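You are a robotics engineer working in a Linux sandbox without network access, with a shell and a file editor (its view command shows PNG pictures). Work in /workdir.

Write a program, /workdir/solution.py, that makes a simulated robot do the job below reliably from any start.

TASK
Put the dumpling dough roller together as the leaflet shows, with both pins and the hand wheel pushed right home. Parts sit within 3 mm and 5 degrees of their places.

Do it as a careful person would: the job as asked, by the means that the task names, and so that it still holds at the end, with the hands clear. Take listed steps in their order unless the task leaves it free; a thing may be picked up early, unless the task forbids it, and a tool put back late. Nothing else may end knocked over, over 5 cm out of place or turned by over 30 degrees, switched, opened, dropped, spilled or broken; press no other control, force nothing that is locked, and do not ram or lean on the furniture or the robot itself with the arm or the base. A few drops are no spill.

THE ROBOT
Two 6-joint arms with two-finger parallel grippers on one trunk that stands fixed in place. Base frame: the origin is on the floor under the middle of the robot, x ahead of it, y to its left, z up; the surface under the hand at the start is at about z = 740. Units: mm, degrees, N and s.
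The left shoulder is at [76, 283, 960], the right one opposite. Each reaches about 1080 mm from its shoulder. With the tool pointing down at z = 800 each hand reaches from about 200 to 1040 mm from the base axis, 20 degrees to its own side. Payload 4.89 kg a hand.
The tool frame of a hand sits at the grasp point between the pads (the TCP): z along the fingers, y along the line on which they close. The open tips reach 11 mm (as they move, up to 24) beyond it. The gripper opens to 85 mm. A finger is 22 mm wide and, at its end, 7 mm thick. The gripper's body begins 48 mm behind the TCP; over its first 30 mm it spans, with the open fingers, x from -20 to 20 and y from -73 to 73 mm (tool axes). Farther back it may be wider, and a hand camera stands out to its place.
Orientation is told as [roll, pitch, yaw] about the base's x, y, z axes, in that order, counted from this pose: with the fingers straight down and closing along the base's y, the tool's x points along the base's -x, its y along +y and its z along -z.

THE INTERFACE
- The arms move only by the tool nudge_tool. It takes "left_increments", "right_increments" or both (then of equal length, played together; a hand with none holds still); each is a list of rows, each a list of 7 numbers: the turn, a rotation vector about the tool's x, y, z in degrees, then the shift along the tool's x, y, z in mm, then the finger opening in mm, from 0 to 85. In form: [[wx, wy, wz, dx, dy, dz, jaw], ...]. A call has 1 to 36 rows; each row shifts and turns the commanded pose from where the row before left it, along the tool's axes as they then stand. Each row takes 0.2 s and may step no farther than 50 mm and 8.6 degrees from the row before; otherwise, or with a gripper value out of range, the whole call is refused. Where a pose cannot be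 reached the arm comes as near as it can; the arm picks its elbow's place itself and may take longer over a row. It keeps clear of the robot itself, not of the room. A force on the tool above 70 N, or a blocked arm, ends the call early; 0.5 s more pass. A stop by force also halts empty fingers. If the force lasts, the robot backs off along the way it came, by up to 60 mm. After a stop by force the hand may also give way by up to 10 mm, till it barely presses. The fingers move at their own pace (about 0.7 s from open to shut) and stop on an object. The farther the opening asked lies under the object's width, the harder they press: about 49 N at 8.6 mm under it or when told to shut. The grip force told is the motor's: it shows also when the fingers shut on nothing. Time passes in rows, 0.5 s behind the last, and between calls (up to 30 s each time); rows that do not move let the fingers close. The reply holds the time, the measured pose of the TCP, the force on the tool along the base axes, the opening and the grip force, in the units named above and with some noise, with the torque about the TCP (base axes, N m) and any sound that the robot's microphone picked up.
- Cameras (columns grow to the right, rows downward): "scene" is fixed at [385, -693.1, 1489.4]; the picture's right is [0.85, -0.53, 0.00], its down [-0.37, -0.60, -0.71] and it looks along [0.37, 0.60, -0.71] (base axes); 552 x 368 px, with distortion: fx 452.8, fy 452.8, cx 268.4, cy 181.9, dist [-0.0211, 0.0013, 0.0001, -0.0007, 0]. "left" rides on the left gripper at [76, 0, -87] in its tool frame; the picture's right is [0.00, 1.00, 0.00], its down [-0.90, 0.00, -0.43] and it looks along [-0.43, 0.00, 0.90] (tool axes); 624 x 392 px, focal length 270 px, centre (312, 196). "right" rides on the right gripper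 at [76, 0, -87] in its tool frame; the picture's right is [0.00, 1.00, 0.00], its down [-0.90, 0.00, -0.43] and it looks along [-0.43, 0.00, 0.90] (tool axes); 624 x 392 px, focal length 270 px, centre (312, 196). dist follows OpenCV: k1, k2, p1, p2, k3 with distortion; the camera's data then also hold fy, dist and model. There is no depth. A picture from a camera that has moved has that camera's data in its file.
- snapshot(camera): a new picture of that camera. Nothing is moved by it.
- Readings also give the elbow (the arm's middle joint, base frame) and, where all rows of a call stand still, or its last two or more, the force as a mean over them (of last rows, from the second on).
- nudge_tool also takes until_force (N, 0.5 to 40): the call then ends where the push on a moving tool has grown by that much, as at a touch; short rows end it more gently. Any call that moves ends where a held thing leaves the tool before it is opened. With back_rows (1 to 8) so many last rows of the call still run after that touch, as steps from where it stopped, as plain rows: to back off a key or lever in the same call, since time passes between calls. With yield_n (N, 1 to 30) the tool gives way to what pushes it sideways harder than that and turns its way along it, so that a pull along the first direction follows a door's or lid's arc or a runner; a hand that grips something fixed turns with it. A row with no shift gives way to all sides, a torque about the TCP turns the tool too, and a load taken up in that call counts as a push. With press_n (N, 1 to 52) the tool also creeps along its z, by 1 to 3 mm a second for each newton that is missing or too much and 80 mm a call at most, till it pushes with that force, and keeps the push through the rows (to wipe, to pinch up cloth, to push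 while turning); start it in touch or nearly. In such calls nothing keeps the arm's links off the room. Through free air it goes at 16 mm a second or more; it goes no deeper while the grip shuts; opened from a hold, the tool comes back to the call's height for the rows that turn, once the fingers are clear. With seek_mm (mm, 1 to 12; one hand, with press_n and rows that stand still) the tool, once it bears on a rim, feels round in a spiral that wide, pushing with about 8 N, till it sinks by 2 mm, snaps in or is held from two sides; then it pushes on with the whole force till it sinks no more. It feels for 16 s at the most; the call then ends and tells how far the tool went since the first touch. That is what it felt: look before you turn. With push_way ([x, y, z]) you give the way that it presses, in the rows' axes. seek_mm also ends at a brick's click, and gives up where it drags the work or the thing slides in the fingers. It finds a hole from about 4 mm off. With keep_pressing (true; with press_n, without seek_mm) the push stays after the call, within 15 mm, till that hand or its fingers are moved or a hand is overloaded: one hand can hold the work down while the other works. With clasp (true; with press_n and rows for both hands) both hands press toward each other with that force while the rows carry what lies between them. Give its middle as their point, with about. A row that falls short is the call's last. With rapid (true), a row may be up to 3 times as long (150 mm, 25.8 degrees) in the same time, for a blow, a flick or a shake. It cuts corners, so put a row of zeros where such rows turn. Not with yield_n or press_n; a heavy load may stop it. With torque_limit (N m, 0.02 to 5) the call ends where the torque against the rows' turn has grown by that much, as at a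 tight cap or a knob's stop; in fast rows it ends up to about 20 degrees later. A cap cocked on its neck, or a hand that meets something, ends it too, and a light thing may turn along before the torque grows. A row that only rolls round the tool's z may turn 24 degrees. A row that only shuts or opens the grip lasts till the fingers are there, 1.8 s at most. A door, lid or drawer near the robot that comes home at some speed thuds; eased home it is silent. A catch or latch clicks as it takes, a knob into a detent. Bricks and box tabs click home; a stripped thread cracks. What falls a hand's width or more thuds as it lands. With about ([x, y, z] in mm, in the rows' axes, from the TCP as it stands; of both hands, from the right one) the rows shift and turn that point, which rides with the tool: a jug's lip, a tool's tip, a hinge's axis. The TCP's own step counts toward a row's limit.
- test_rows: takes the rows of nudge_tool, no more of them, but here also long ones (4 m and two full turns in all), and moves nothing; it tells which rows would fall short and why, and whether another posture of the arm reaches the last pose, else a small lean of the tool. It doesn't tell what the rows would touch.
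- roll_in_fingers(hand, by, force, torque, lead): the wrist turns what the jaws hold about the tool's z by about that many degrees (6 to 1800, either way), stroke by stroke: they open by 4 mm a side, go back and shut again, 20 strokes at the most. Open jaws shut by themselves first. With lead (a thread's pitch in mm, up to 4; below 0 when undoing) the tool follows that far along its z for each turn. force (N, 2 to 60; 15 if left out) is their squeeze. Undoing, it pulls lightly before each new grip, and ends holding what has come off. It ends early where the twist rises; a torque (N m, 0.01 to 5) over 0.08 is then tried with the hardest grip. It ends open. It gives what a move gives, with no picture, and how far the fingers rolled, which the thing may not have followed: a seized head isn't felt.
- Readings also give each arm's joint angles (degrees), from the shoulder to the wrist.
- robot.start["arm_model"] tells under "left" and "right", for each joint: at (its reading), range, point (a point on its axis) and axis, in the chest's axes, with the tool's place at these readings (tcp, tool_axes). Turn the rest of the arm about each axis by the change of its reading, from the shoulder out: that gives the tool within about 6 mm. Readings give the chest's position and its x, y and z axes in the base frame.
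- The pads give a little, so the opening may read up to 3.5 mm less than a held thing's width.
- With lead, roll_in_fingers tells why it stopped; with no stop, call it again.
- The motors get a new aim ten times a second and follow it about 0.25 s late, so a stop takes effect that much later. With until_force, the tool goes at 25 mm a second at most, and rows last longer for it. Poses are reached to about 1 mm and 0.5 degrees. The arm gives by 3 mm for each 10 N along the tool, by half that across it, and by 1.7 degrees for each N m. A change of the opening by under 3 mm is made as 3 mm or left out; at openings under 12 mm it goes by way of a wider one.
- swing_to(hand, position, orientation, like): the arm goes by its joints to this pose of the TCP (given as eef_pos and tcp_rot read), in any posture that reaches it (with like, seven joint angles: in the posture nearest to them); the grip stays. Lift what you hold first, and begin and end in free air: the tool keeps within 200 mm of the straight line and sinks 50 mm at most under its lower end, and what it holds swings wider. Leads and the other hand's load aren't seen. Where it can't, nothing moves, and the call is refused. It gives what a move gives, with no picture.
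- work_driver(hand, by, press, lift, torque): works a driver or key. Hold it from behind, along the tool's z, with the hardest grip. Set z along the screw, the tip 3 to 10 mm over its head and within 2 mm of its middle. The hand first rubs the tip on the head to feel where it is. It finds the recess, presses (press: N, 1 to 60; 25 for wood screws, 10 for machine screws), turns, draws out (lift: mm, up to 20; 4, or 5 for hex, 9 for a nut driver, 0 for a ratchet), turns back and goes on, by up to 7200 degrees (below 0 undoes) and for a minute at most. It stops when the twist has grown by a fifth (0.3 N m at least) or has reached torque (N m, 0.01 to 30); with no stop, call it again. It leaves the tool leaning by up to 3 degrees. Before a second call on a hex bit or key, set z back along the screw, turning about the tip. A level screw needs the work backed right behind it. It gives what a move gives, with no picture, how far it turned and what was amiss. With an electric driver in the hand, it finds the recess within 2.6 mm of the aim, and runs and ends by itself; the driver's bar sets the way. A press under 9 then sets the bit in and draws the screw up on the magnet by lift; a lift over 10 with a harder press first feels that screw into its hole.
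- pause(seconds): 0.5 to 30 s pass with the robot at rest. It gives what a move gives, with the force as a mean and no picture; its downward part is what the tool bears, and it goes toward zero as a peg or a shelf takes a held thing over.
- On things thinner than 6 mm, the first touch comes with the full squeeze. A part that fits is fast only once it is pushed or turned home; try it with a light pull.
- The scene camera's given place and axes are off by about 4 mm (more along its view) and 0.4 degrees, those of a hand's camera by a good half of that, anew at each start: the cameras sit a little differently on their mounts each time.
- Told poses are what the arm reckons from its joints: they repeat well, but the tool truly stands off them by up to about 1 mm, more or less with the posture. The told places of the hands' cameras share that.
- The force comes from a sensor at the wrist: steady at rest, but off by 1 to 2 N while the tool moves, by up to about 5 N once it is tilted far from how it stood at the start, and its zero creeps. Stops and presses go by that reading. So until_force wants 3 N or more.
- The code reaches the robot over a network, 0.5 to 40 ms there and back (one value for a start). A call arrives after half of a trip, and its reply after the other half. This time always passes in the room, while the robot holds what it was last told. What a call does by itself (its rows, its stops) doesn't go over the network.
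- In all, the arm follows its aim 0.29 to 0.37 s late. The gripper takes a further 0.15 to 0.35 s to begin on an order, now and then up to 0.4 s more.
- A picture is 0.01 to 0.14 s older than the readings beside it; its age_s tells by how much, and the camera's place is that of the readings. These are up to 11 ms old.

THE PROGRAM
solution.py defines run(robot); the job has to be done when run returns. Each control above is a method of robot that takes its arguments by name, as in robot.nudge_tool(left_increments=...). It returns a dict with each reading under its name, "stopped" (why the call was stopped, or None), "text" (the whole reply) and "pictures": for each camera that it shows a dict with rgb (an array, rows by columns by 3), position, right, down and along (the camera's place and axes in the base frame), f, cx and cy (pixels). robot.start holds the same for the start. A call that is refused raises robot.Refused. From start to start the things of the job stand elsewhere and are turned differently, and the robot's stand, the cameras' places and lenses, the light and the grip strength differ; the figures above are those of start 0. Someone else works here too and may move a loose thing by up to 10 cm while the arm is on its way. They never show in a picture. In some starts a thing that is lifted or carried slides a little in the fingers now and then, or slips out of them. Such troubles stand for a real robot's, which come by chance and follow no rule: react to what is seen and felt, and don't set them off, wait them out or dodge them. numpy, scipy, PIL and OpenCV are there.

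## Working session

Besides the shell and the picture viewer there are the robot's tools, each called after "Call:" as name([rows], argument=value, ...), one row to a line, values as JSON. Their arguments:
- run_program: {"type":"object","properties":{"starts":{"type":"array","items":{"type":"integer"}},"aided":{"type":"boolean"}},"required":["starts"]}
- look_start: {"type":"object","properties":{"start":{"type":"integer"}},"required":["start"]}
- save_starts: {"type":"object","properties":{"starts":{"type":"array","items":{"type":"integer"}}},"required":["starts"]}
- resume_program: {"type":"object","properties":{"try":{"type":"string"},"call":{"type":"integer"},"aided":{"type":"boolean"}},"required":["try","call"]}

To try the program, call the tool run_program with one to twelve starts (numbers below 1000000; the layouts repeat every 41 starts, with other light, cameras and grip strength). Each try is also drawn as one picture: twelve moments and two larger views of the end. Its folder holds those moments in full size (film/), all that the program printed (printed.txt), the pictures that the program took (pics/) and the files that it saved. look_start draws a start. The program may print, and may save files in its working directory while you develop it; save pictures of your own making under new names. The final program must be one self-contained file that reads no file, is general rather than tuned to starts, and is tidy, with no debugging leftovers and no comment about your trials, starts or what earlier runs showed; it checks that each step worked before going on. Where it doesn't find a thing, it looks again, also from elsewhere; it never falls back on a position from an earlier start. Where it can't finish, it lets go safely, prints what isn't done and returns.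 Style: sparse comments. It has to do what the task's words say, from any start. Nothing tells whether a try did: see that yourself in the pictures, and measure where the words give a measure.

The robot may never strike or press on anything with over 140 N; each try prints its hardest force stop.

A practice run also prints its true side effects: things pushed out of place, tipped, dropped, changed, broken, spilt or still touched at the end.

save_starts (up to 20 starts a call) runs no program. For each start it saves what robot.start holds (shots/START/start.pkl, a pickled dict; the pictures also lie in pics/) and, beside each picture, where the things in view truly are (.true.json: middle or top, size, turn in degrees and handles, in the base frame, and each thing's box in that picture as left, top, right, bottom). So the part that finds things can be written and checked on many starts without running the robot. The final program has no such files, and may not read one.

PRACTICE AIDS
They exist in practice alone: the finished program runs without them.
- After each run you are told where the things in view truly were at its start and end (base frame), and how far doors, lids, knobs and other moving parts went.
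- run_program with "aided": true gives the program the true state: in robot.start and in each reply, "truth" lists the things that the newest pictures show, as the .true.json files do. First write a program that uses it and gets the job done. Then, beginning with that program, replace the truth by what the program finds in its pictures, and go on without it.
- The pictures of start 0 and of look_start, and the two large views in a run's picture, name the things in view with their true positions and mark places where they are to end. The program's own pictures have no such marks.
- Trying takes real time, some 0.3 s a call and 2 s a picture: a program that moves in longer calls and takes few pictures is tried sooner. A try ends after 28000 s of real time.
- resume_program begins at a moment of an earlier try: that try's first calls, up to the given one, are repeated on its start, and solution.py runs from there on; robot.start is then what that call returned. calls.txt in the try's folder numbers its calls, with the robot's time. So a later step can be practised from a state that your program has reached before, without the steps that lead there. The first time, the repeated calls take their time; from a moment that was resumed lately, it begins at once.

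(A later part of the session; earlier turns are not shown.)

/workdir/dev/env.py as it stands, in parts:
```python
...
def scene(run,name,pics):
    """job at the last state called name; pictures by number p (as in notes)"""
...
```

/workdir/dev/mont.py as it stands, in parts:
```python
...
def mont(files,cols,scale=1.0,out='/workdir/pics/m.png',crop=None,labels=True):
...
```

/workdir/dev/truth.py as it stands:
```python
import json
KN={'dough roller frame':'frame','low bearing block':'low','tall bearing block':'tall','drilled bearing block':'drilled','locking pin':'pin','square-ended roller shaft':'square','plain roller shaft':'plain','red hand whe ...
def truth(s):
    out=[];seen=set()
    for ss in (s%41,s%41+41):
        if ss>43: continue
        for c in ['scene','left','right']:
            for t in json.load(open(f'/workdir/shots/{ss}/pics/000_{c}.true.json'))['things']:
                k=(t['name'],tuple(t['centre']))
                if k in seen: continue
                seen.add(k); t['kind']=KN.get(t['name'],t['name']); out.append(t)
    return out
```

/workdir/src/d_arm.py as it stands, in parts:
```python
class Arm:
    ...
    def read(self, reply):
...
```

```bash
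cd /workdir && cat dev/mont.py; cat > /tmp/v1.py <<'E'
exec(open('/workdir/dev/env.py').read())
job,P=scene('026_start28','drilled block on the wheel',[112,129,130,137,174,209])
ims=[cv2.resize((255*(cv2.imread(p.file)/255.)**.7).astype(np.uint8),None,fx=1,fy=1) for p in P]
mont(ims,2)
E
python3 /tmp/v1.py; grep -n "" runs/026_start28/notes.txt | sed -n '261,300p' | cut -c1-200
```

```text
import sys,cv2,numpy as np
def mont(files,cols,scale=1.0,out='/workdir/pics/m.png',crop=None,labels=True):
    ims=[]
    for f in files:
        im=cv2.imread(f) if isinstance(f,str) else f
        if crop: im=im[crop[1]:crop[3],crop[0]:crop[2]]
        im=cv2.resize(im,None,fx=scale,fy=scale,interpolation=cv2.INTER_CUBIC if scale>1 else cv2.INTER_AREA)
        if labels and isinstance(f,str): cv2.putText(im,f[-28:],(3,12),0,0.4,(0,255,255),1)
        ims.append(im)
    h=max(i.shape[0] for i in ims); w=max(i.shape[1] for i in ims)
    rows=(len(ims)+cols-1)//cols
    M=np.zeros((rows*h,cols*w,3),np.uint8)
    for k,i in enumerate(ims): M[k//cols*h:k//cols*h+i.shape[0],k%cols*w:k%cols*w+i.shape[1]]=i
    cv2.imwrite(out,M)
if __name__=='__main__':
    a=sys.argv[1:]
    crop=None
    if a[2].startswith('crop='): crop=[int(x) for x in a.pop(2)[5:].split(',')]
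    mont(a[2:],int(a[0]),float(a[1]),crop=crop)
261:c691 p201 t1390   felt 5.90 [-0.5 0.2 1.0] [-0.2 0.4 5.9 0.1 0.1 -0.3]
262:c693 p201 t1393   share 1.00
263:c695 p203 t1393   seated [0.76, 0.76] [0.3 -0.1 6.4 -0.6 0.3 0.1]
264:c695 p203 t1393   push right [0.0 0.0 38.4 178.2 -25.1 -0.0] 10
265:c703 p203 t1416   pushed -6.25 True [-0.2 0.2 1.7]
266:c706 p203 t1425   posted [0.0 289.8 77.6] [0.0 -1.0 0.0]
267:c706 p203 t1425   share 0.91
268:c708 p205 t1425   seated [0.69, 0.69] [1.1 -0.4 5.0 -0.0 -0.1 -0.3]
269:c708 p205 t1425   push right [0.0 0.0 38.4 178.2 -25.3 -0.0] 18
270:c714 p205 t1438   pushed -5.98 True [0.2 -0.4 2.4]
271:c717 p205 t1446   posted [0.0 289.8 77.6] [0.0 -1.0 0.0]
272:c717 p205 t1446   share 0.91
273:c719 p207 t1446   seated [0.7, 0.69] [1.0 -0.4 5.3 -0.0 -0.4 -0.5]
274:c719 p207 t1446   push right [0.0 0.0 38.4 178.2 -25.3 -0.0] 26
275:c725 p207 t1459   pushed -5.62 False [0.5 -3.1 26.0]
276:c728 p207 t1467   posted [0.0 259.8 150.0] [0.0 -1.0 0.0]
277:c728 p207 t1467   share 1.00
278:c730 p209 t1467   seated [0.73, 0.73] [1.1 -0.2 5.4 -0.1 -0.5 -0.2]
279:c730 p209 t1467 TROUBLE the drilled block on the wheel side stays short of its place
280:c770 p225 t1542 survey leaflet 0.74 frame 0.75 wheel 1.02 green 0.90 yellow 0.90 drilled 0.86 tall 0.62 tall 0.60 low 0.73 plain 0.69 tray 0.68 square 0.68 pin 0.95 pin 0.90 low 0.55 drilled 0.73 
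281:c770 p225 t1542 drilled block on the wheel side 1.10 l1 l0 left short 4 at [665.3 -39.8 877.5] G [-0.0 0.0 29.5 127.3 127.3 -0.0]
282:c776 p226 t1556   pick 0.85 0.73 [1.2 0.6 0.0 -0.4 -0.8 1.3]
283:c780 p226 t1564   lifted 0.30 [-0.5 2.0 -1.7]
284:c780 p226 t1564  drilled block on the wheel side 0.50 l1 l0 left short 4
285:c781 p226 t1565   share 1.00
286:c782 p227 t1565   in hand 0.80 [-0.5 -0.0 0.0 -0.0] 0.77 [-0.4 -0.3 0.0 -0.0] 0.74 [-0.4 -0.3 0.0 -0.1]
287:c784 p227 t1568   in 30.06 4 [-0.8 -0.7 -0.8] [0.5 -0.0 30.1 -0.1 -0.2 -0.1]
288:c785 p227 t1573   felt 5.66 [-1.3 -0.3 1.8] [0.3 -1.3 5.7 -0.2 0.1 -0.1]
289:c787 p227 t1576   share 1.00
290:c788 p228 t1576   seated [0.86, 0.85] [-0.0 0.3 5.3 0.3 -0.8 -0.7]
291:c788 p228 t1576   push right [0.0 0.0 38.4 178.2 -25.2 -0.0] 10
292:c795 p228 t1596   pushed -6.16 True [0.4 -0.1 2.5]
293:c798 p228 t1605   posted [-67.2 251.0 150.0] [0.1 -1.0 -0.0]
294:c798 p228 t1605   share 0.99
295:c800 p230 t1605   seated [0.74, 0.74] [0.3 -0.7 5.4 -0.1 -0.1 -0.1]
296:c800 p230 t1605   push right [0.0 0.0 38.4 178.2 -25.5 -0.0] 18
297:c806 p230 t1618   pushed -5.96 True [0.1 -0.3 2.4]
298:c809 p230 t1626   posted [0.0 259.8 150.0] [0.1 -1.0 0.0]
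299:c809 p230 t1626   share 1.00
300:c811 p232 t1626   seated [0.73, 0.73] [0.5 -0.8 4.7 -0.3 -0.1 -0.3]
```

View /workdir/pics/m.png

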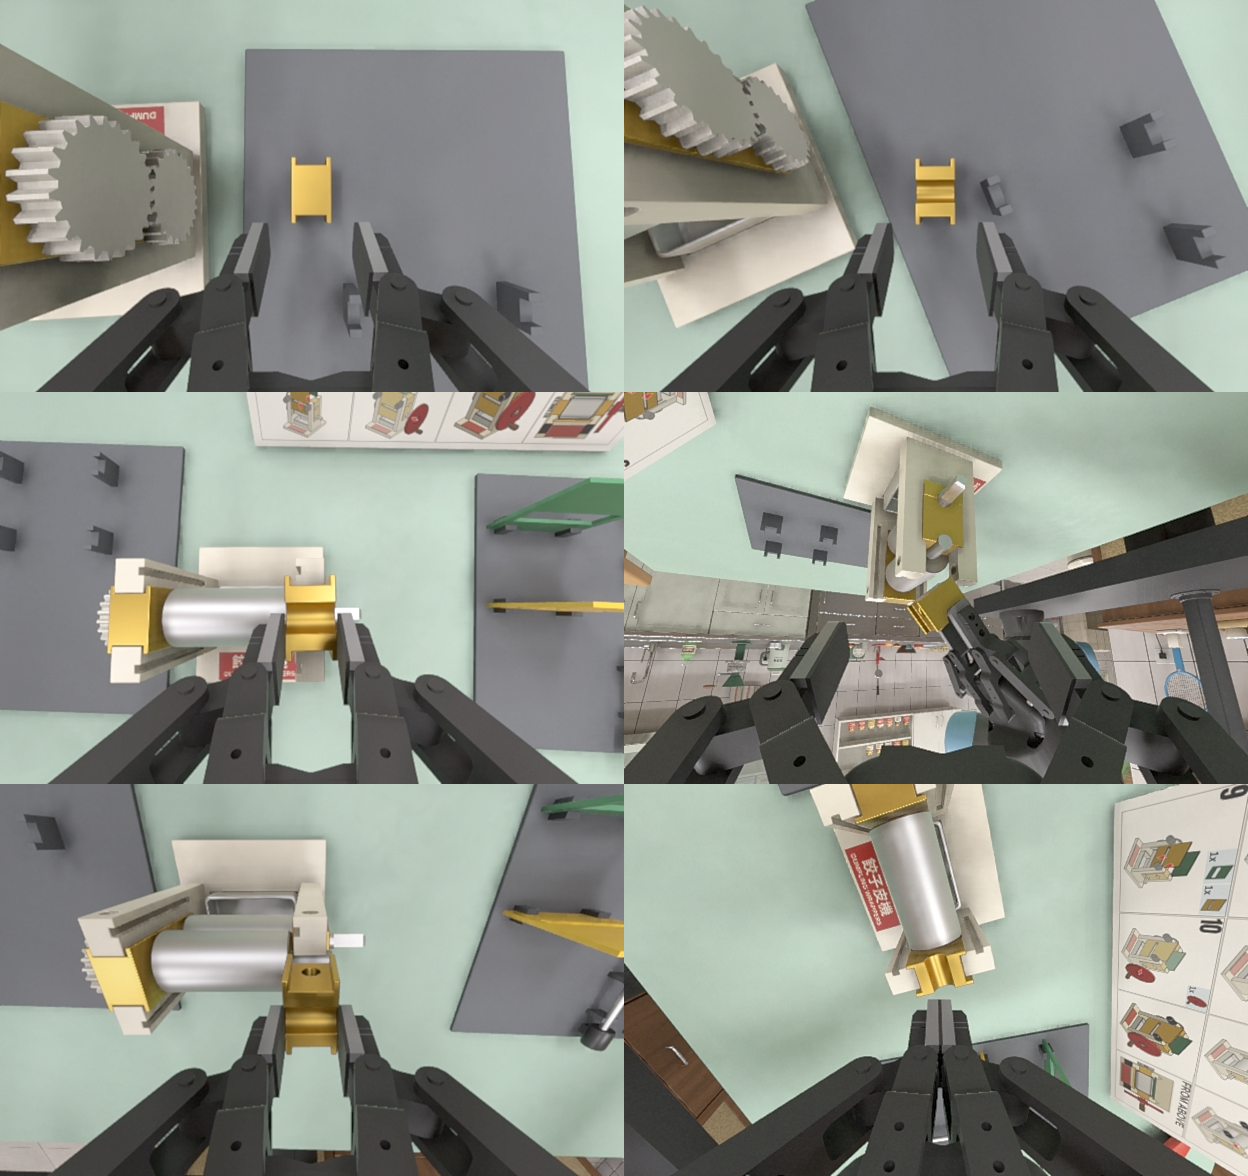

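```bash
cd /workdir && cat src/e_see.py
```

```text
# ---------------------------------------------------------------- pictures

def ramp(v, low, high):
    return np.clip((v - low) / (high - low), 0, 1)


def tones(rgb):
    """Per pixel: green against red, green against blue, and brightness, all as logarithms."""
    light = np.log(cv2.GaussianBlur(rgb.astype(np.float32), (0, 0), 0.8) + 6)
    return np.dstack([light[..., 1] - light[..., 0], light[..., 1] - light[..., 2], light.mean(2)])


def table_tone(rgb):
    t = tones(rgb)[:230].reshape(-1, 3)
    green = t[:, 0] + t[:, 1]
    mint = (green > 0.16) & (green < 0.48) & (t[:, 0] > -0.02) & (t[:, 2] > 4.3)
    return np.median(t[mint], 0) if mint.sum() > 500 else np.array([0.15, 0.12, 5.1], np.float32)


def colour_maps(rgb, reference):
    """How well each pixel fits each material, judged against the table's colour."""
    a, b, light = np.moveaxis(tones(rgb) - reference, 2, 0)
    mint = ramp(np.hypot((a + b) / 2.1, a - b), 0.075, 0.04)
    if (mint > 0.9).sum() > 5000:
        light = light - np.median(light[mint > 0.9])
    plain = ramp(a, -0.32, -0.26) * ramp(a, -0.05, -0.09) * ramp(b, 0.24, 0.16)
    brass = ramp(b, 0.2, 0.4) * ramp(a, 0.05, -0.05)
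    maps = {"table": mint * ramp(light, -1.5, -1.1),
            "board": ramp(np.hypot(a + 0.125, b + 0.135), 0.085, 0.05) * ramp(light, -0.25, -0.4) * ramp(light, -1.3, -0.9),
            "brass": brass * ramp(b + 1.6 * a, -0.3, -0.1), "wood": ramp(b, 0.1, 0.2) * ramp(b + 1.6 * a, -0.1, -0.3) * ramp(a, -0.9, -0.8),
            "red": ramp(a + b, -0.4, -0.65) * ramp(b, 0.45, 0.3), "green": ramp(np.minimum(a, b), 0.06, 0.16),
            "pale": plain * np.maximum(ramp(light, -0.5, -0.25), ramp(b, -0.08, -0.04) * ramp(light, -1.2, -0.9)),
            "dark": ramp(b, 0.2, 0.1) * ramp(a, -0.35, -0.25) * ramp(a, 0.1, 0.0) * ramp(light, -0.7, -1.0)}
    maps["ground"] = np.maximum(maps["table"], maps["board"])
    maps["thin"] = cv2.dilate(maps["pale"], np.ones((3, 3)))
    return {name: (255 * m).astype(np.uint8) for name, m in maps.items()}


def sample(image, uv):
    uv = uv.astype(np.float32)
    flat = uv.reshape(len(uv), -1, 2)
    out = cv2.remap(image, flat[..., 0], flat[..., 1], cv2.INTER_LINEAR)
    return out.reshape(uv.shape[:-1] + image.shape[2:]).astype(np.float32)


class Picture:
    def __init__(self, data, arm):
        self.arm, self.f, self.centre = arm, data["f"], np.array([data["cx"], data["cy"]]) - 0.5
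        axes = Rotation.from_matrix(np.array([data["right"], data["down"], data["along"]]).T).as_matrix()
        self.told = pose(data["position"], axes)
        self.tool = self.told @ inv(CAMERA)
        self.error = np.eye(4)
        self.maps = colour_maps(data["rgb"], arm.tone)
        soft = np.sqrt(data["rgb"].astype(np.float32) + 4) / 2
        self.slopes = cv2.Scharr(soft, -1, 1, 0), cv2.Scharr(soft, -1, 0, 1)
        self.clear = 255 - self.cover([(hand_shape(arm.width), self.tool)], 5 if arm.calibrated else 12)
        self.clear[:4], self.clear[-4:], self.clear[:, :4], self.clear[:, -4:] = 0, 0, 0, 0

    @property
    def T(self):
        return self.told @ self.arm.mount @ self.error

    def project(self, pts):
        c = apply(inv(self.T), pts)
        return np.where(c[..., 2:] > 15, c[..., :2] / np.maximum(c[..., 2:], 15) * self.f + self.centre, -1e4)

    def cover(self, bodies, grow):
        mask = np.zeros(self.maps["table"].shape, np.uint8)
        for shape, T in bodies:
            for solid in shape.solids:
                c = apply(inv(self.T) @ T, solid)
                front, back = c[c[:, 2] > 20][:, None], c[c[:, 2] <= 20][None]
                if front.size:
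                    cut = front + (back - front) * (front[..., 2:] - 20) / (front[..., 2:] - back[..., 2:])
                    c = np.vstack([front[:, 0], cut.reshape(-1, 3)])
                    cv2.fillConvexPoly(mask, cv2.convexHull((c[:, :2] / c[:, 2:] * self.f + self.centre).astype(np.int32)), 255)
        return cv2.dilate(mask, cv2.getStructuringElement(cv2.MORPH_ELLIPSE, (2 * grow + 1,) * 2))

    def shows(self, pts, others):
        """Which points lie in the picture, hidden neither by the hand nor by the other things."""
        if not len(pts):
            return np.zeros(0, bool)
        seen = sample(self.clear, self.project(pts)) > 250
        eye = self.T[:3, 3]
        rays = unit(pts - eye)
        for thing in others:
            to = thing.middle - eye
            near = seen & (to @ to - np.maximum(rays @ to, 0) ** 2 < thing.shape.radius ** 2)
            if near.any():
                back = inv(thing.T)
                seen[near] = ~thing.shape.hides(apply(back, eye), apply(back, pts[near]))
        return seen

    def edges(self, thing, others, most=400):
        """The thing's edge points in view: place, pixel, outward normal, and whether its colour ends there."""
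        shape, eye = thing.shape, self.T[:3, 3]
        span = np.linalg.norm(thing.middle - eye)
        own_eye = apply(inv(thing.T), eye)
        if np.abs(self.project(thing.middle) - self.centre).max() > 330 + 600 * shape.radius / span and span > 2 * shape.radius:
            return None
        rim = shape.rim(own_eye)
        index = np.flatnonzero(rim | shape.sharp)
        count = int(most * 220 / span * np.sqrt(shape.radius / 25))
        index = index[np.linspace(0, len(index) - 1, min(len(index), count)).astype(int)]
        index = index[self.shows(apply(thing.T, shape.points[index]), others)]
        index = index[~shape.hides(own_eye, shape.points[index])]
        if len(index) < 6:
            return None
        rot, pts = thing.T[:3, :3], apply(thing.T, shape.points[index])
        uv = self.project(pts)
        normal = unit(self.project(pts + 0.1 * shape.tangents[index] @ rot.T) - uv)[:, ::-1] * (-1, 1)
        out = self.project(pts + 0.1 * (shape.side1[index] + shape.side2[index]) @ rot.T) - uv
        normal *= np.where((out * normal).sum(1) < 0, -1, 1)[:, None]
        return pts, uv, normal, (rim & shape.coloured)[index]

    def leverage(self, pts, normal, axes):
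        """Pixels that each point moves along its normal per mm and degree of a twist in these axes."""
        c = apply(inv(self.T), pts)
        pull = np.c_[normal, -(normal * c[:, :2]).sum(1) / c[:, 2]] * self.f / c[:, 2:]
        pull = pull @ self.T[:3, :3].T @ axes[:3, :3]
        return np.c_[pull, np.radians(np.cross(apply(inv(axes), pts), pull))]

    def contrast(self, uv, normal, steps):
        """The strength of picture edges at these steps along the normals, and how squarely they cross."""
        at = uv[:, None] + steps[:, None] * normal[:, None]
        gx, gy = (sample(s, at) for s in self.slopes)
        nx, ny = normal[:, 0, None, None], normal[:, 1, None, None]
        across, along = np.linalg.norm(gx * nx + gy * ny, axis=2), np.linalg.norm(gy * nx - gx * ny, axis=2)
        return across, ramp(across / (along + 1e-3), 1.2, 2.5)

    def border(self, uv, normal, steps, colour):
        """Near 1 where the colour ends at these steps along the normals."""
        inner, outer = (sample(self.maps[colour], uv[:, None] + (steps + s)[:, None] * normal[:, None]) for s in (-1.8, 2.2))
        return (inner - outer) / 255

    def offsets(self, uv, normal, reach):
        """Where the nearest edge lies along each normal, and how sure that is."""
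        steps = np.arange(-reach - 0.5, reach + 0.6, 0.5)
        strength, square = self.contrast(uv, normal, steps)
        left, mid, right = strength[:, :-2], strength[:, 1:-1], strength[:, 2:]
        merit = (mid >= left) * (mid > right) * mid * square[:, 1:-1] * np.exp(-1.4 * (steps[1:-1] / reach) ** 2)
        best = np.arange(len(uv)), merit.argmax(1)
        bend = np.minimum(left[best] - 2 * mid[best] + right[best], -1e-6)
        found = steps[1:-1][best[1]] + np.clip(0.25 * (left[best] - right[best]) / bend, -0.5, 0.5)
        return found, ramp(mid[best], 3, 12) * square[:, 1:-1][best] * (merit[best] > 0)


# ---------------------------------------------------------------- fitting models to pictures

COLOURS = {"frame": "pale", "stand": "pale", "leaflet": "pale", "board": "board", "left board": "board", "right board": "board",
           "tray": "pale", "square": "pale", "plain": "pale", "pin": "pale", "shaft": "pale", "low": "brass", "tall": "brass",
           "drilled": "brass", "yellow": "brass", "green": "green", "wheel": "red"}
MARKS = {"frame": (box((-41, 41), (-68, -62, -56, -50, -46), [11.2]), "red"),
         "pin": (box([0], (-50, -45, -40, -35), [0]), "dark"), "wheel": (box((25, 32, 39, 46), [0], [-43]), "wood")}
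FREE, FLAT = (4, 4, 4, 6, 6, 8), (5, 5, 0.05, 0.01, 0.01, 3)


def search(thing, pictures, others, spread, axes=None):
    """Tries many small moves of the thing at once and takes the one that suits edges and colour best."""
    axes = pose(thing.middle) if axes is None else axes
    steps, tables, levers = np.arange(-24.0, 25), [], []
    for picture in pictures:
        seen = picture.edges(thing, others, 250)
        if seen is not None:
            pts, uv, normal, rim = seen
            pitch = np.clip(170 / np.linalg.norm(thing.middle - picture.T[:3, 3]), 0.7, 1.2)
            strength, square = picture.contrast(uv, normal, steps * pitch)
            tables.append(ramp(strength, 3, 16) * square + rim[:, None] * picture.border(uv, normal, steps * pitch, COLOURS[thing.kind]))
            levers.append(picture.leverage(pts, normal, axes) * spread / pitch)
    if not tables:
        return
    table, lever = np.vstack(tables), np.vstack(levers).astype(np.float32)
    table[:, [0, -1]] = 0
    rng, rows = np.random.default_rng(0), np.arange(len(table)) * len(steps)
    moves = np.vstack([np.zeros(6), rng.normal(size=(400, 6))])
    for blur, width in ((2.0, 0.45), (1.5, 0.3), (1.0, 0.2), (0.7, 0.12), (0.5, 0.07), (0.4, 0)):
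        cells = np.clip(moves.astype(np.float32) @ lever.T + 24.5, 0, 48).astype(np.int32) + rows
        merit = ndimage.gaussian_filter1d(table, blur, axis=1).ravel()[cells].mean(1) - 0.002 * (moves ** 2).sum(1)
        moves = moves[np.argsort(-merit)[:12]]
        moves = np.vstack([moves, np.repeat(moves, 20, axis=0) + width * rng.normal(size=(240, 6))])
    thing.T = axes @ twist(moves[0] * spread) @ inv(axes) @ thing.T


def fit(things, pictures, others=(), spread=FREE, reaches=(3, 2.5, 2, 2), axes=None, expected=None, slack=None, calibrate=False):
    """Moves the things until their edges match the pictures.

    `spread` is how far each may be from its `expected` pose (mm, degrees) in its `axes`, and `reaches` are the search
    widths in pixels. `slack` frees each picture's pose by so many mm, `calibrate` the cameras on their mounts too.
    """
    arms = list(dict.fromkeys(p.arm for p in pictures)) if calibrate else []
    loose = pictures if slack is not None else []
    pivots = axes or [pose(t.middle) for t in things]
    starts = [inv(pivot) @ T for pivot, T in zip(pivots, expected or [t.T for t in things])]
    spreads = [*np.broadcast_to(spread, (len(things), 6)), *[(3, 3, 5, 0.3, 0.3, 0.3)] * len(arms),
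               *np.outer(np.broadcast_to(slack or 0, len(loose)), (1, 1, 1, 0.125, 0.125, 0.125))]
    stiff = 1 / np.concatenate(spreads) ** 2
    state = np.array([untwist(inv(pivot) @ t.T @ inv(start)) for pivot, t, start in zip(pivots, things, starts)]
                     + [untwist(a.mount) for a in arms] + [untwist(p.error) for p in loose])
    for reach in reaches:
        H, g = np.diag(stiff), -stiff * state.ravel()
        for (i, thing), (j, picture) in itertools.product(enumerate(things), enumerate(pictures)):
            seen = picture.edges(thing, [t for t in (*things, *others) if t is not thing])
            if seen is None:
                continue
            pts, uv, normal, _ = seen
            off, sure = picture.offsets(uv, normal, reach)
            weight = sure / (1 + (off / max(reach / 3, 0.6)) ** 2) ** 1.5
            blocks = [i] + ([len(things) + arms.index(picture.arm)] if arms else []) + ([len(things) + len(arms) + j] if loose else [])
            J = np.c_[picture.leverage(pts, normal, pivots[i] @ pose(state[i, :3])),
                      np.tile(-picture.leverage(pts, normal, picture.T), len(blocks) - 1)]
            cells = (6 * np.array(blocks)[:, None] + np.arange(6)).ravel()
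            H[np.ix_(cells, cells)] += J.T @ (J * weight[:, None])
            g[cells] += J.T @ (weight * off)
        for row, change in zip(state, np.linalg.solve(H, g).reshape(-1, 6)):
            row[:] = np.r_[row[:3] + change[:3], untwist(twist(change) @ twist(row))[3:]]
        for thing, pivot, start, row in zip(things, pivots, starts, state):
            thing.T = pivot @ twist(row) @ start
        for arm, row in zip(arms, state[len(things):]):
            arm.mount = twist(row)
        for picture, row in zip(loose, state[len(things) + len(arms):]):
            picture.error = twist(row)


def judge(thing, pictures, others=()):
    """How well the pictures bear the thing out, from 0 to about 1."""
    others = [t for t in others if t is not thing]
    colour, sums = COLOURS[thing.kind], np.zeros((4, 2))
    marks, paint = MARKS.get(thing.kind, (np.zeros((0, 3)), None))
    for picture in pictures:
        seen = picture.edges(thing, others)
        if seen is None:
            continue
        _, uv, normal, rim = seen
        strength, square = picture.contrast(uv, normal, np.array([-0.5, 0, 0.5]))
        sums[0] += (ramp(strength, 3, 12) * square).max(1).sum(), len(uv)
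        sums[1] += picture.border(uv, normal, np.zeros(1), colour)[rim].sum(), rim.sum()
        pts = apply(thing.T, thing.shape.inside)
        uv = picture.project(pts[picture.shows(pts, others)])
        if len(uv):
            sums[2] += (sample(picture.maps[colour], uv) - sample(picture.maps["table"], uv)).sum() / 255, len(uv)
        pts = apply(thing.T, marks)
        uv = picture.project(pts[picture.shows(pts + 20 * unit(picture.T[:3, 3] - pts), others + [thing])])
        if len(uv):
            sums[3] += (sample(picture.maps[paint], uv) / 255 - 0.35).sum(), len(uv)
    thing.parts = sums[:, 0] / (sums[:, 1] + (10, 5, 3, 2))  #DEV
    return float(sums[:, 0] / (sums[:, 1] + (10, 5, 3, 2)) @ (0.5, 0.35, 0.2, 0.25))


# ---------------------------------------------------------------- searching

BLOCKS = ("low", "tall", "drilled")
UPRIGHT, FLIPPED, ON_SIDE, ON_END = np.eye(4), turn(X, 180), turn(Y, 90), turn(X, 90)
RESTS = {"low": [UPRIGHT, FLIPPED, ON_SIDE, ON_END], "drilled": [UPRIGHT, FLIPPED, ON_SIDE, ON_END],
         "tall": [UPRIGHT, ON_SIDE, ON_END], "tray": [UPRIGHT, FLIPPED],
         "wheel": [UPRIGHT, turn(Y, -90), turn(Y, 114)], "yellow": [UPRIGHT, ON_END], "green": [UPRIGHT, ON_END]}
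HALF_TURN = [np.eye(4), turn(Z, 180)]
SYMMETRIES = {"low": HALF_TURN, "drilled": HALF_TURN, "tray": HALF_TURN, "yellow": HALF_TURN, "green": HALF_TURN,
              "board": HALF_TURN, "tall": HALF_TURN + [turn(X, 180), turn(Y, 180)]}


def resting(kind, rest, height=TABLE):
    return shift(z=height - apply(rest, SHAPES[kind].corners)[:, 2].min()) @ rest


class Volume:
    """For the cells of a grid over the table: what colours the pictures show there."""
    CELL, LAYER, LAYERS, BORDER = 4.0, 6.0, 22, 70

    def __init__(self, pictures, known=(), top=None, low=(280, -820), high=(1280, 780)):
        self.origin = np.array([*low, TABLE])
        self.size = tuple(int((b - a) / self.CELL) + 1 for a, b in zip(low, high))
        self.pictures, self.fields = pictures, {}
        self.clear = [p.clear & ~p.cover([(t.shape, t.T) for t in known if "board" not in t.kind], 3) for p in pictures]
        self.views = self.gather(lambda p: 255)
        self.top = self.table_top() if top is None else top
        self.on_table = np.zeros(self.size, np.uint8)
        cv2.fillConvexPoly(self.on_table, ((self.top - low) / self.CELL)[:, ::-1].astype(np.int32), 1)
        self.on_table = cv2.erode(self.on_table, np.ones((11, 11)))

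    def table_top(self):
        mint = self.gather(lambda p: p.maps["table"])[0] > 0.5 * self.views[0] + 0.3
        patches = ndimage.label(ndimage.binary_opening(mint, iterations=2))[0]
        cells = np.argwhere(np.isin(patches, np.flatnonzero(np.bincount(patches.ravel())[1:] > 1000) + 1))
        return cells[ConvexHull(cells).vertices] * self.CELL + self.origin[:2]

    def gather(self, image_of):
        total = np.zeros((self.LAYERS, *self.size), np.float32)
        for picture, clear in zip(self.pictures, self.clear):
            image = clear & image_of(picture)
            P = np.c_[np.diag([picture.f, picture.f, 0])[:, :2], [*picture.centre, 1]] @ (inv(picture.T) @ pose(self.origin))[:3]
            rows, columns = np.ogrid[:self.size[0], :self.size[1]]
            for k in range(self.LAYERS):
                H = np.c_[P[:, 1] * self.CELL, P[:, 0] * self.CELL, P[:, 2] * (k + 0.5) * self.LAYER + P[:, 3]]
                ahead = H[2, 0] * columns + H[2, 1] * rows + H[2, 2] > 20
                total[k] += ahead * cv2.warpPerspective(image, H, self.size[::-1], flags=cv2.INTER_LINEAR | cv2.WARP_INVERSE_MAP)
        return total / 255

    def field(self, colour):
        """Near 1 where all pictures show that colour, below 0 where some see through to the ground."""
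        if colour not in self.fields:
            ground = "table" if colour == "board" else "ground"
            value = self.gather(lambda p: p.maps[colour]) - 1.2 * self.gather(lambda p: cv2.subtract(p.maps[ground], p.maps[colour]))
            value /= self.views + 1.2
            self.fields[colour] = np.pad(np.maximum(value, -0.5), ((0, 0), (self.BORDER,) * 2, (self.BORDER,) * 2))
        return self.fields[colour]

    def propose(self, kind, rest, heights, count):
        """The likeliest poses of a thing that rests like this."""
        shape = SHAPES[kind]
        field = self.field("thin" if kind == "pin" else COLOURS[kind])
        T = resting(kind, rest, 0)
        inside, beside = (p[p[:, 2] < self.LAYER * (self.LAYERS - 3)] for p in (apply(T, shape.inside), shape.beside(T)))
        stride = 1 + int(shape.radius // 70)
        likely = cv2.dilate((field.max(0) > 0.22).astype(np.uint8), np.ones((3, 3), np.uint8))
        cells = np.argwhere((likely & np.pad(self.on_table, self.BORDER))[::stride, ::stride]) * stride
        if not len(cells):
            return []
        centres = (cells @ (field.shape[2], 1))[:, None]
        yaws = np.linspace(0, 360, 4 * int(np.clip(shape.radius / 6, 7, 15)), endpoint=False)
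        tries = list(itertools.product(np.arange(220, 321, 4) if kind == "stand" else yaws, heights))

        def probe(field, pts, yaw, height):
            i, j, k = (apply(shift(z=height) @ turn(Z, yaw), pts) / (self.CELL, self.CELL, self.LAYER) - (0, 0, 0.5)).round().astype(int).T
            return field.ravel()[centres + (np.maximum(k, 0) * field.shape[1] + i) * field.shape[2] + j]

        merit = np.array([probe(field, inside, *t).mean(1) - 0.7 * np.maximum(probe(field, beside, *t), 0).mean(1) for t in tries])
        if kind in MARKS:
            marks, paint = MARKS[kind]
            merit += [0.4 * np.maximum(probe(self.field(paint), apply(T, marks), *t), 0).mean(1) for t in tries]
        yaws, found = np.array(tries)[:, 0], []
        period = 180 if any(abs(angle((rest @ S @ inv(rest))[:3, 0], -X) + angle((rest @ S @ inv(rest))[:3, 1], -Y)) < 1
                            for S in SYMMETRIES.get(kind, ())) else 360
        while len(found) < count and merit.max() > max(0.1, 0.4 * found[0][0] if found else 0):
            t, c = np.unravel_index(merit.argmax(), merit.shape)
            at = self.origin + (*(cells[c] - self.BORDER) * self.CELL, tries[t][1])
            found.append((merit[t, c], pose(at) @ turn(Z, yaws[t]) @ T))
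            alike = np.abs((yaws - yaws[t] + period / 2) % period - period / 2) < 50
            merit[np.ix_(alike, np.linalg.norm(cells - cells[c], axis=1) * self.CELL < 0.6 * shape.radius)] = 0
        return found


def gap(a, b):
    """The distance between two things; below 0 by how deep they reach into each other."""
    least = np.linalg.norm(a.middle - b.middle) - a.shape.radius - b.shape.radius
    if least > 0:
        return least + 20
    return min(q.shape.distance(apply(inv(q.T) @ p.T, p.shape.sparse)).min() for p, q in ((a, b), (b, a)))


def clashes(a, b):
    return gap(a, b) < -4 or COLOURS[a.kind] == COLOURS[b.kind] and np.linalg.norm(a.middle - b.middle) < 18


def best_views(thing, pictures, others, count):
    probes = apply(thing.T, thing.shape.inside[:25])
    worth = np.array([p.shows(probes, others).mean() / np.linalg.norm(p.T[:3, 3] - thing.middle) for p in pictures])
    return [pictures[k] for k in np.argsort(-worth)[:count] if worth[k] > 0.2 * worth.max()]


def settle(thing, pictures, others, rounds=2):
    """Fits a thing from a rough pose and scores it; it has to rest on something."""
    others = [t for t in others if t is not thing]
    large = thing.shape.radius > 110
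    views = best_views(thing, pictures, others, 9 if large else 5)
    spread = np.array(FLAT if large else FREE) * np.repeat((1, min(1, (40 / thing.shape.radius) ** 0.5)), 3)
    for _ in range(rounds):
        search(thing, views, others, spread)
    fit([thing], views, others, spread, (2.5, 2, 2))
    room = min([apply(thing.T, thing.shape.corners)[:, 2].min() - TABLE] + [gap(thing, t) for t in others])
    odd = thing.kind in ("low", "drilled", "tray") and thing.T[2, 2] < -0.7 or thing.kind in BLOCKS and abs(thing.T[2, 1]) > 0.7
    thing.score = judge(thing, views, others) - 0.025 * max(abs(room) - 2, 0) - 0.1 * odd
    return thing.score


def look_alikes(thing):
    """Other kinds and poses that the thing's pictures could be mistaken for."""
    kind, T = thing.kind, thing.T
    if kind in ("square", "plain"):
        return [(k, T @ shift(x) @ turn(Z, a) @ turn(X, roll)) for k, roll in (("plain", 0), ("square", 0), ("square", 45))
                for a in (0, 180) for x in (-40, -30, -15, 0, 15, 30, 40)]
    if kind == "pin":
        return [(kind, T @ shift(y=y) @ turn(Z, a)) for y, a in ((-7, 0), (7, 0), (26, 180), (0, 180))]
    if kind == "wheel":
        return [(kind, T @ shift(x=1.5) @ turn(Z, a) @ shift(x=-1.5) @ turn(X, roll)) for a in (0, 180) for roll in range(0, 360, 30)]
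    if kind in BLOCKS:
        bottom = apply(T, thing.shape.corners)[:, 2].min()
        yaw = heading(T[:2, 1] if abs(T[2, 1]) < 0.7 else T[:2, 2]) - 90
        base = shift(*T[:2, 3]) @ turn(Z, yaw)
        flat = [(k, base @ turn(Z, a) @ resting(k, rest, bottom)) for k in BLOCKS for rest in RESTS[k]
                for a in ((0, 90, 180, 270) if rest is ON_SIDE and abs(T[2, 0]) > 0.7 else (0,))]
        return [(kind, T @ turn(X, 180))] + [(kind, pose(thing.middle) @ turn(base[:3, :3] @ axis, a) @ pose(-thing.middle) @ T)
                                             for axis in (X, Y) for a in (-14, 14)] + flat
    nudges = [shift(6), shift(-6), shift(y=6), shift(y=-6), turn(Z, 4), turn(Z, -4)]
    return [(kind, T @ nudge) for nudge in nudges + [turn(Z, 180)] * (kind == "frame")]


def polish(thing, pictures, others, kinds):
    """The best of a thing and its look-alikes of the given kinds."""
    others = [t for t in others if t is not thing]
    views = best_views(thing, pictures, others, 5)
    tries = [Thing(kind, T) for kind, T in look_alikes(thing) if kind in kinds]
    tries = sorted(tries, key=lambda t: -judge(t, views, others))[:8]
    for other in tries:
        settle(other, pictures, others, 1 + (thing.shape.radius > 110))
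    best = max([thing] + tries, key=lambda t: t.score - 0.01 * (t is not thing))
    best.rivals = sorted([(round(t.score, 2), t.kind) for t in [thing] + tries if t is not best and (t.kind != best.kind or min(apart(t.T @ S, best.T)[1] for S in SYMMETRIES.get(t.kind, [np.eye(4)])) > 50)])[::-1][:3]  #DEV
    return best


def find(kinds, volume, known, least=0.42):
    """The things of these kinds that best explain the pictures, as far as they are found."""
    tries = []
    for kind in dict.fromkeys(kinds):
        heights = (0,) if SHAPES[kind].radius > 110 else (0, 7, 15) if kind in ("square", "plain", "pin") else (0, 7)
        count = 3 + 2 * len(kinds) if kind == "pin" else 2 + len(kinds)
        tries += [Thing(kind, T) for rest in RESTS.get(kind, [UPRIGHT]) for _, T in volume.propose(kind, rest, heights, count)]
    for thing in tries:
        settle(thing, volume.pictures, known, 1)
    left, found = list(kinds), []
    while left and tries:
        best = max(tries, key=lambda t: t.score)
        tries.remove(best)
        if best.score < least - 0.15:
            break
        best = polish(best, volume.pictures, known + found, left)
        if best.score < least:
            continue
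        found.append(best)
        left.remove(best.kind)
        tries = [t for t in tries if t.kind in left and not clashes(t, best)]
        for thing in tries:
            if thing.score > 0.25 and gap(thing, best) < 25:
                settle(thing, volume.pictures, known + found, 1)
    return found
```

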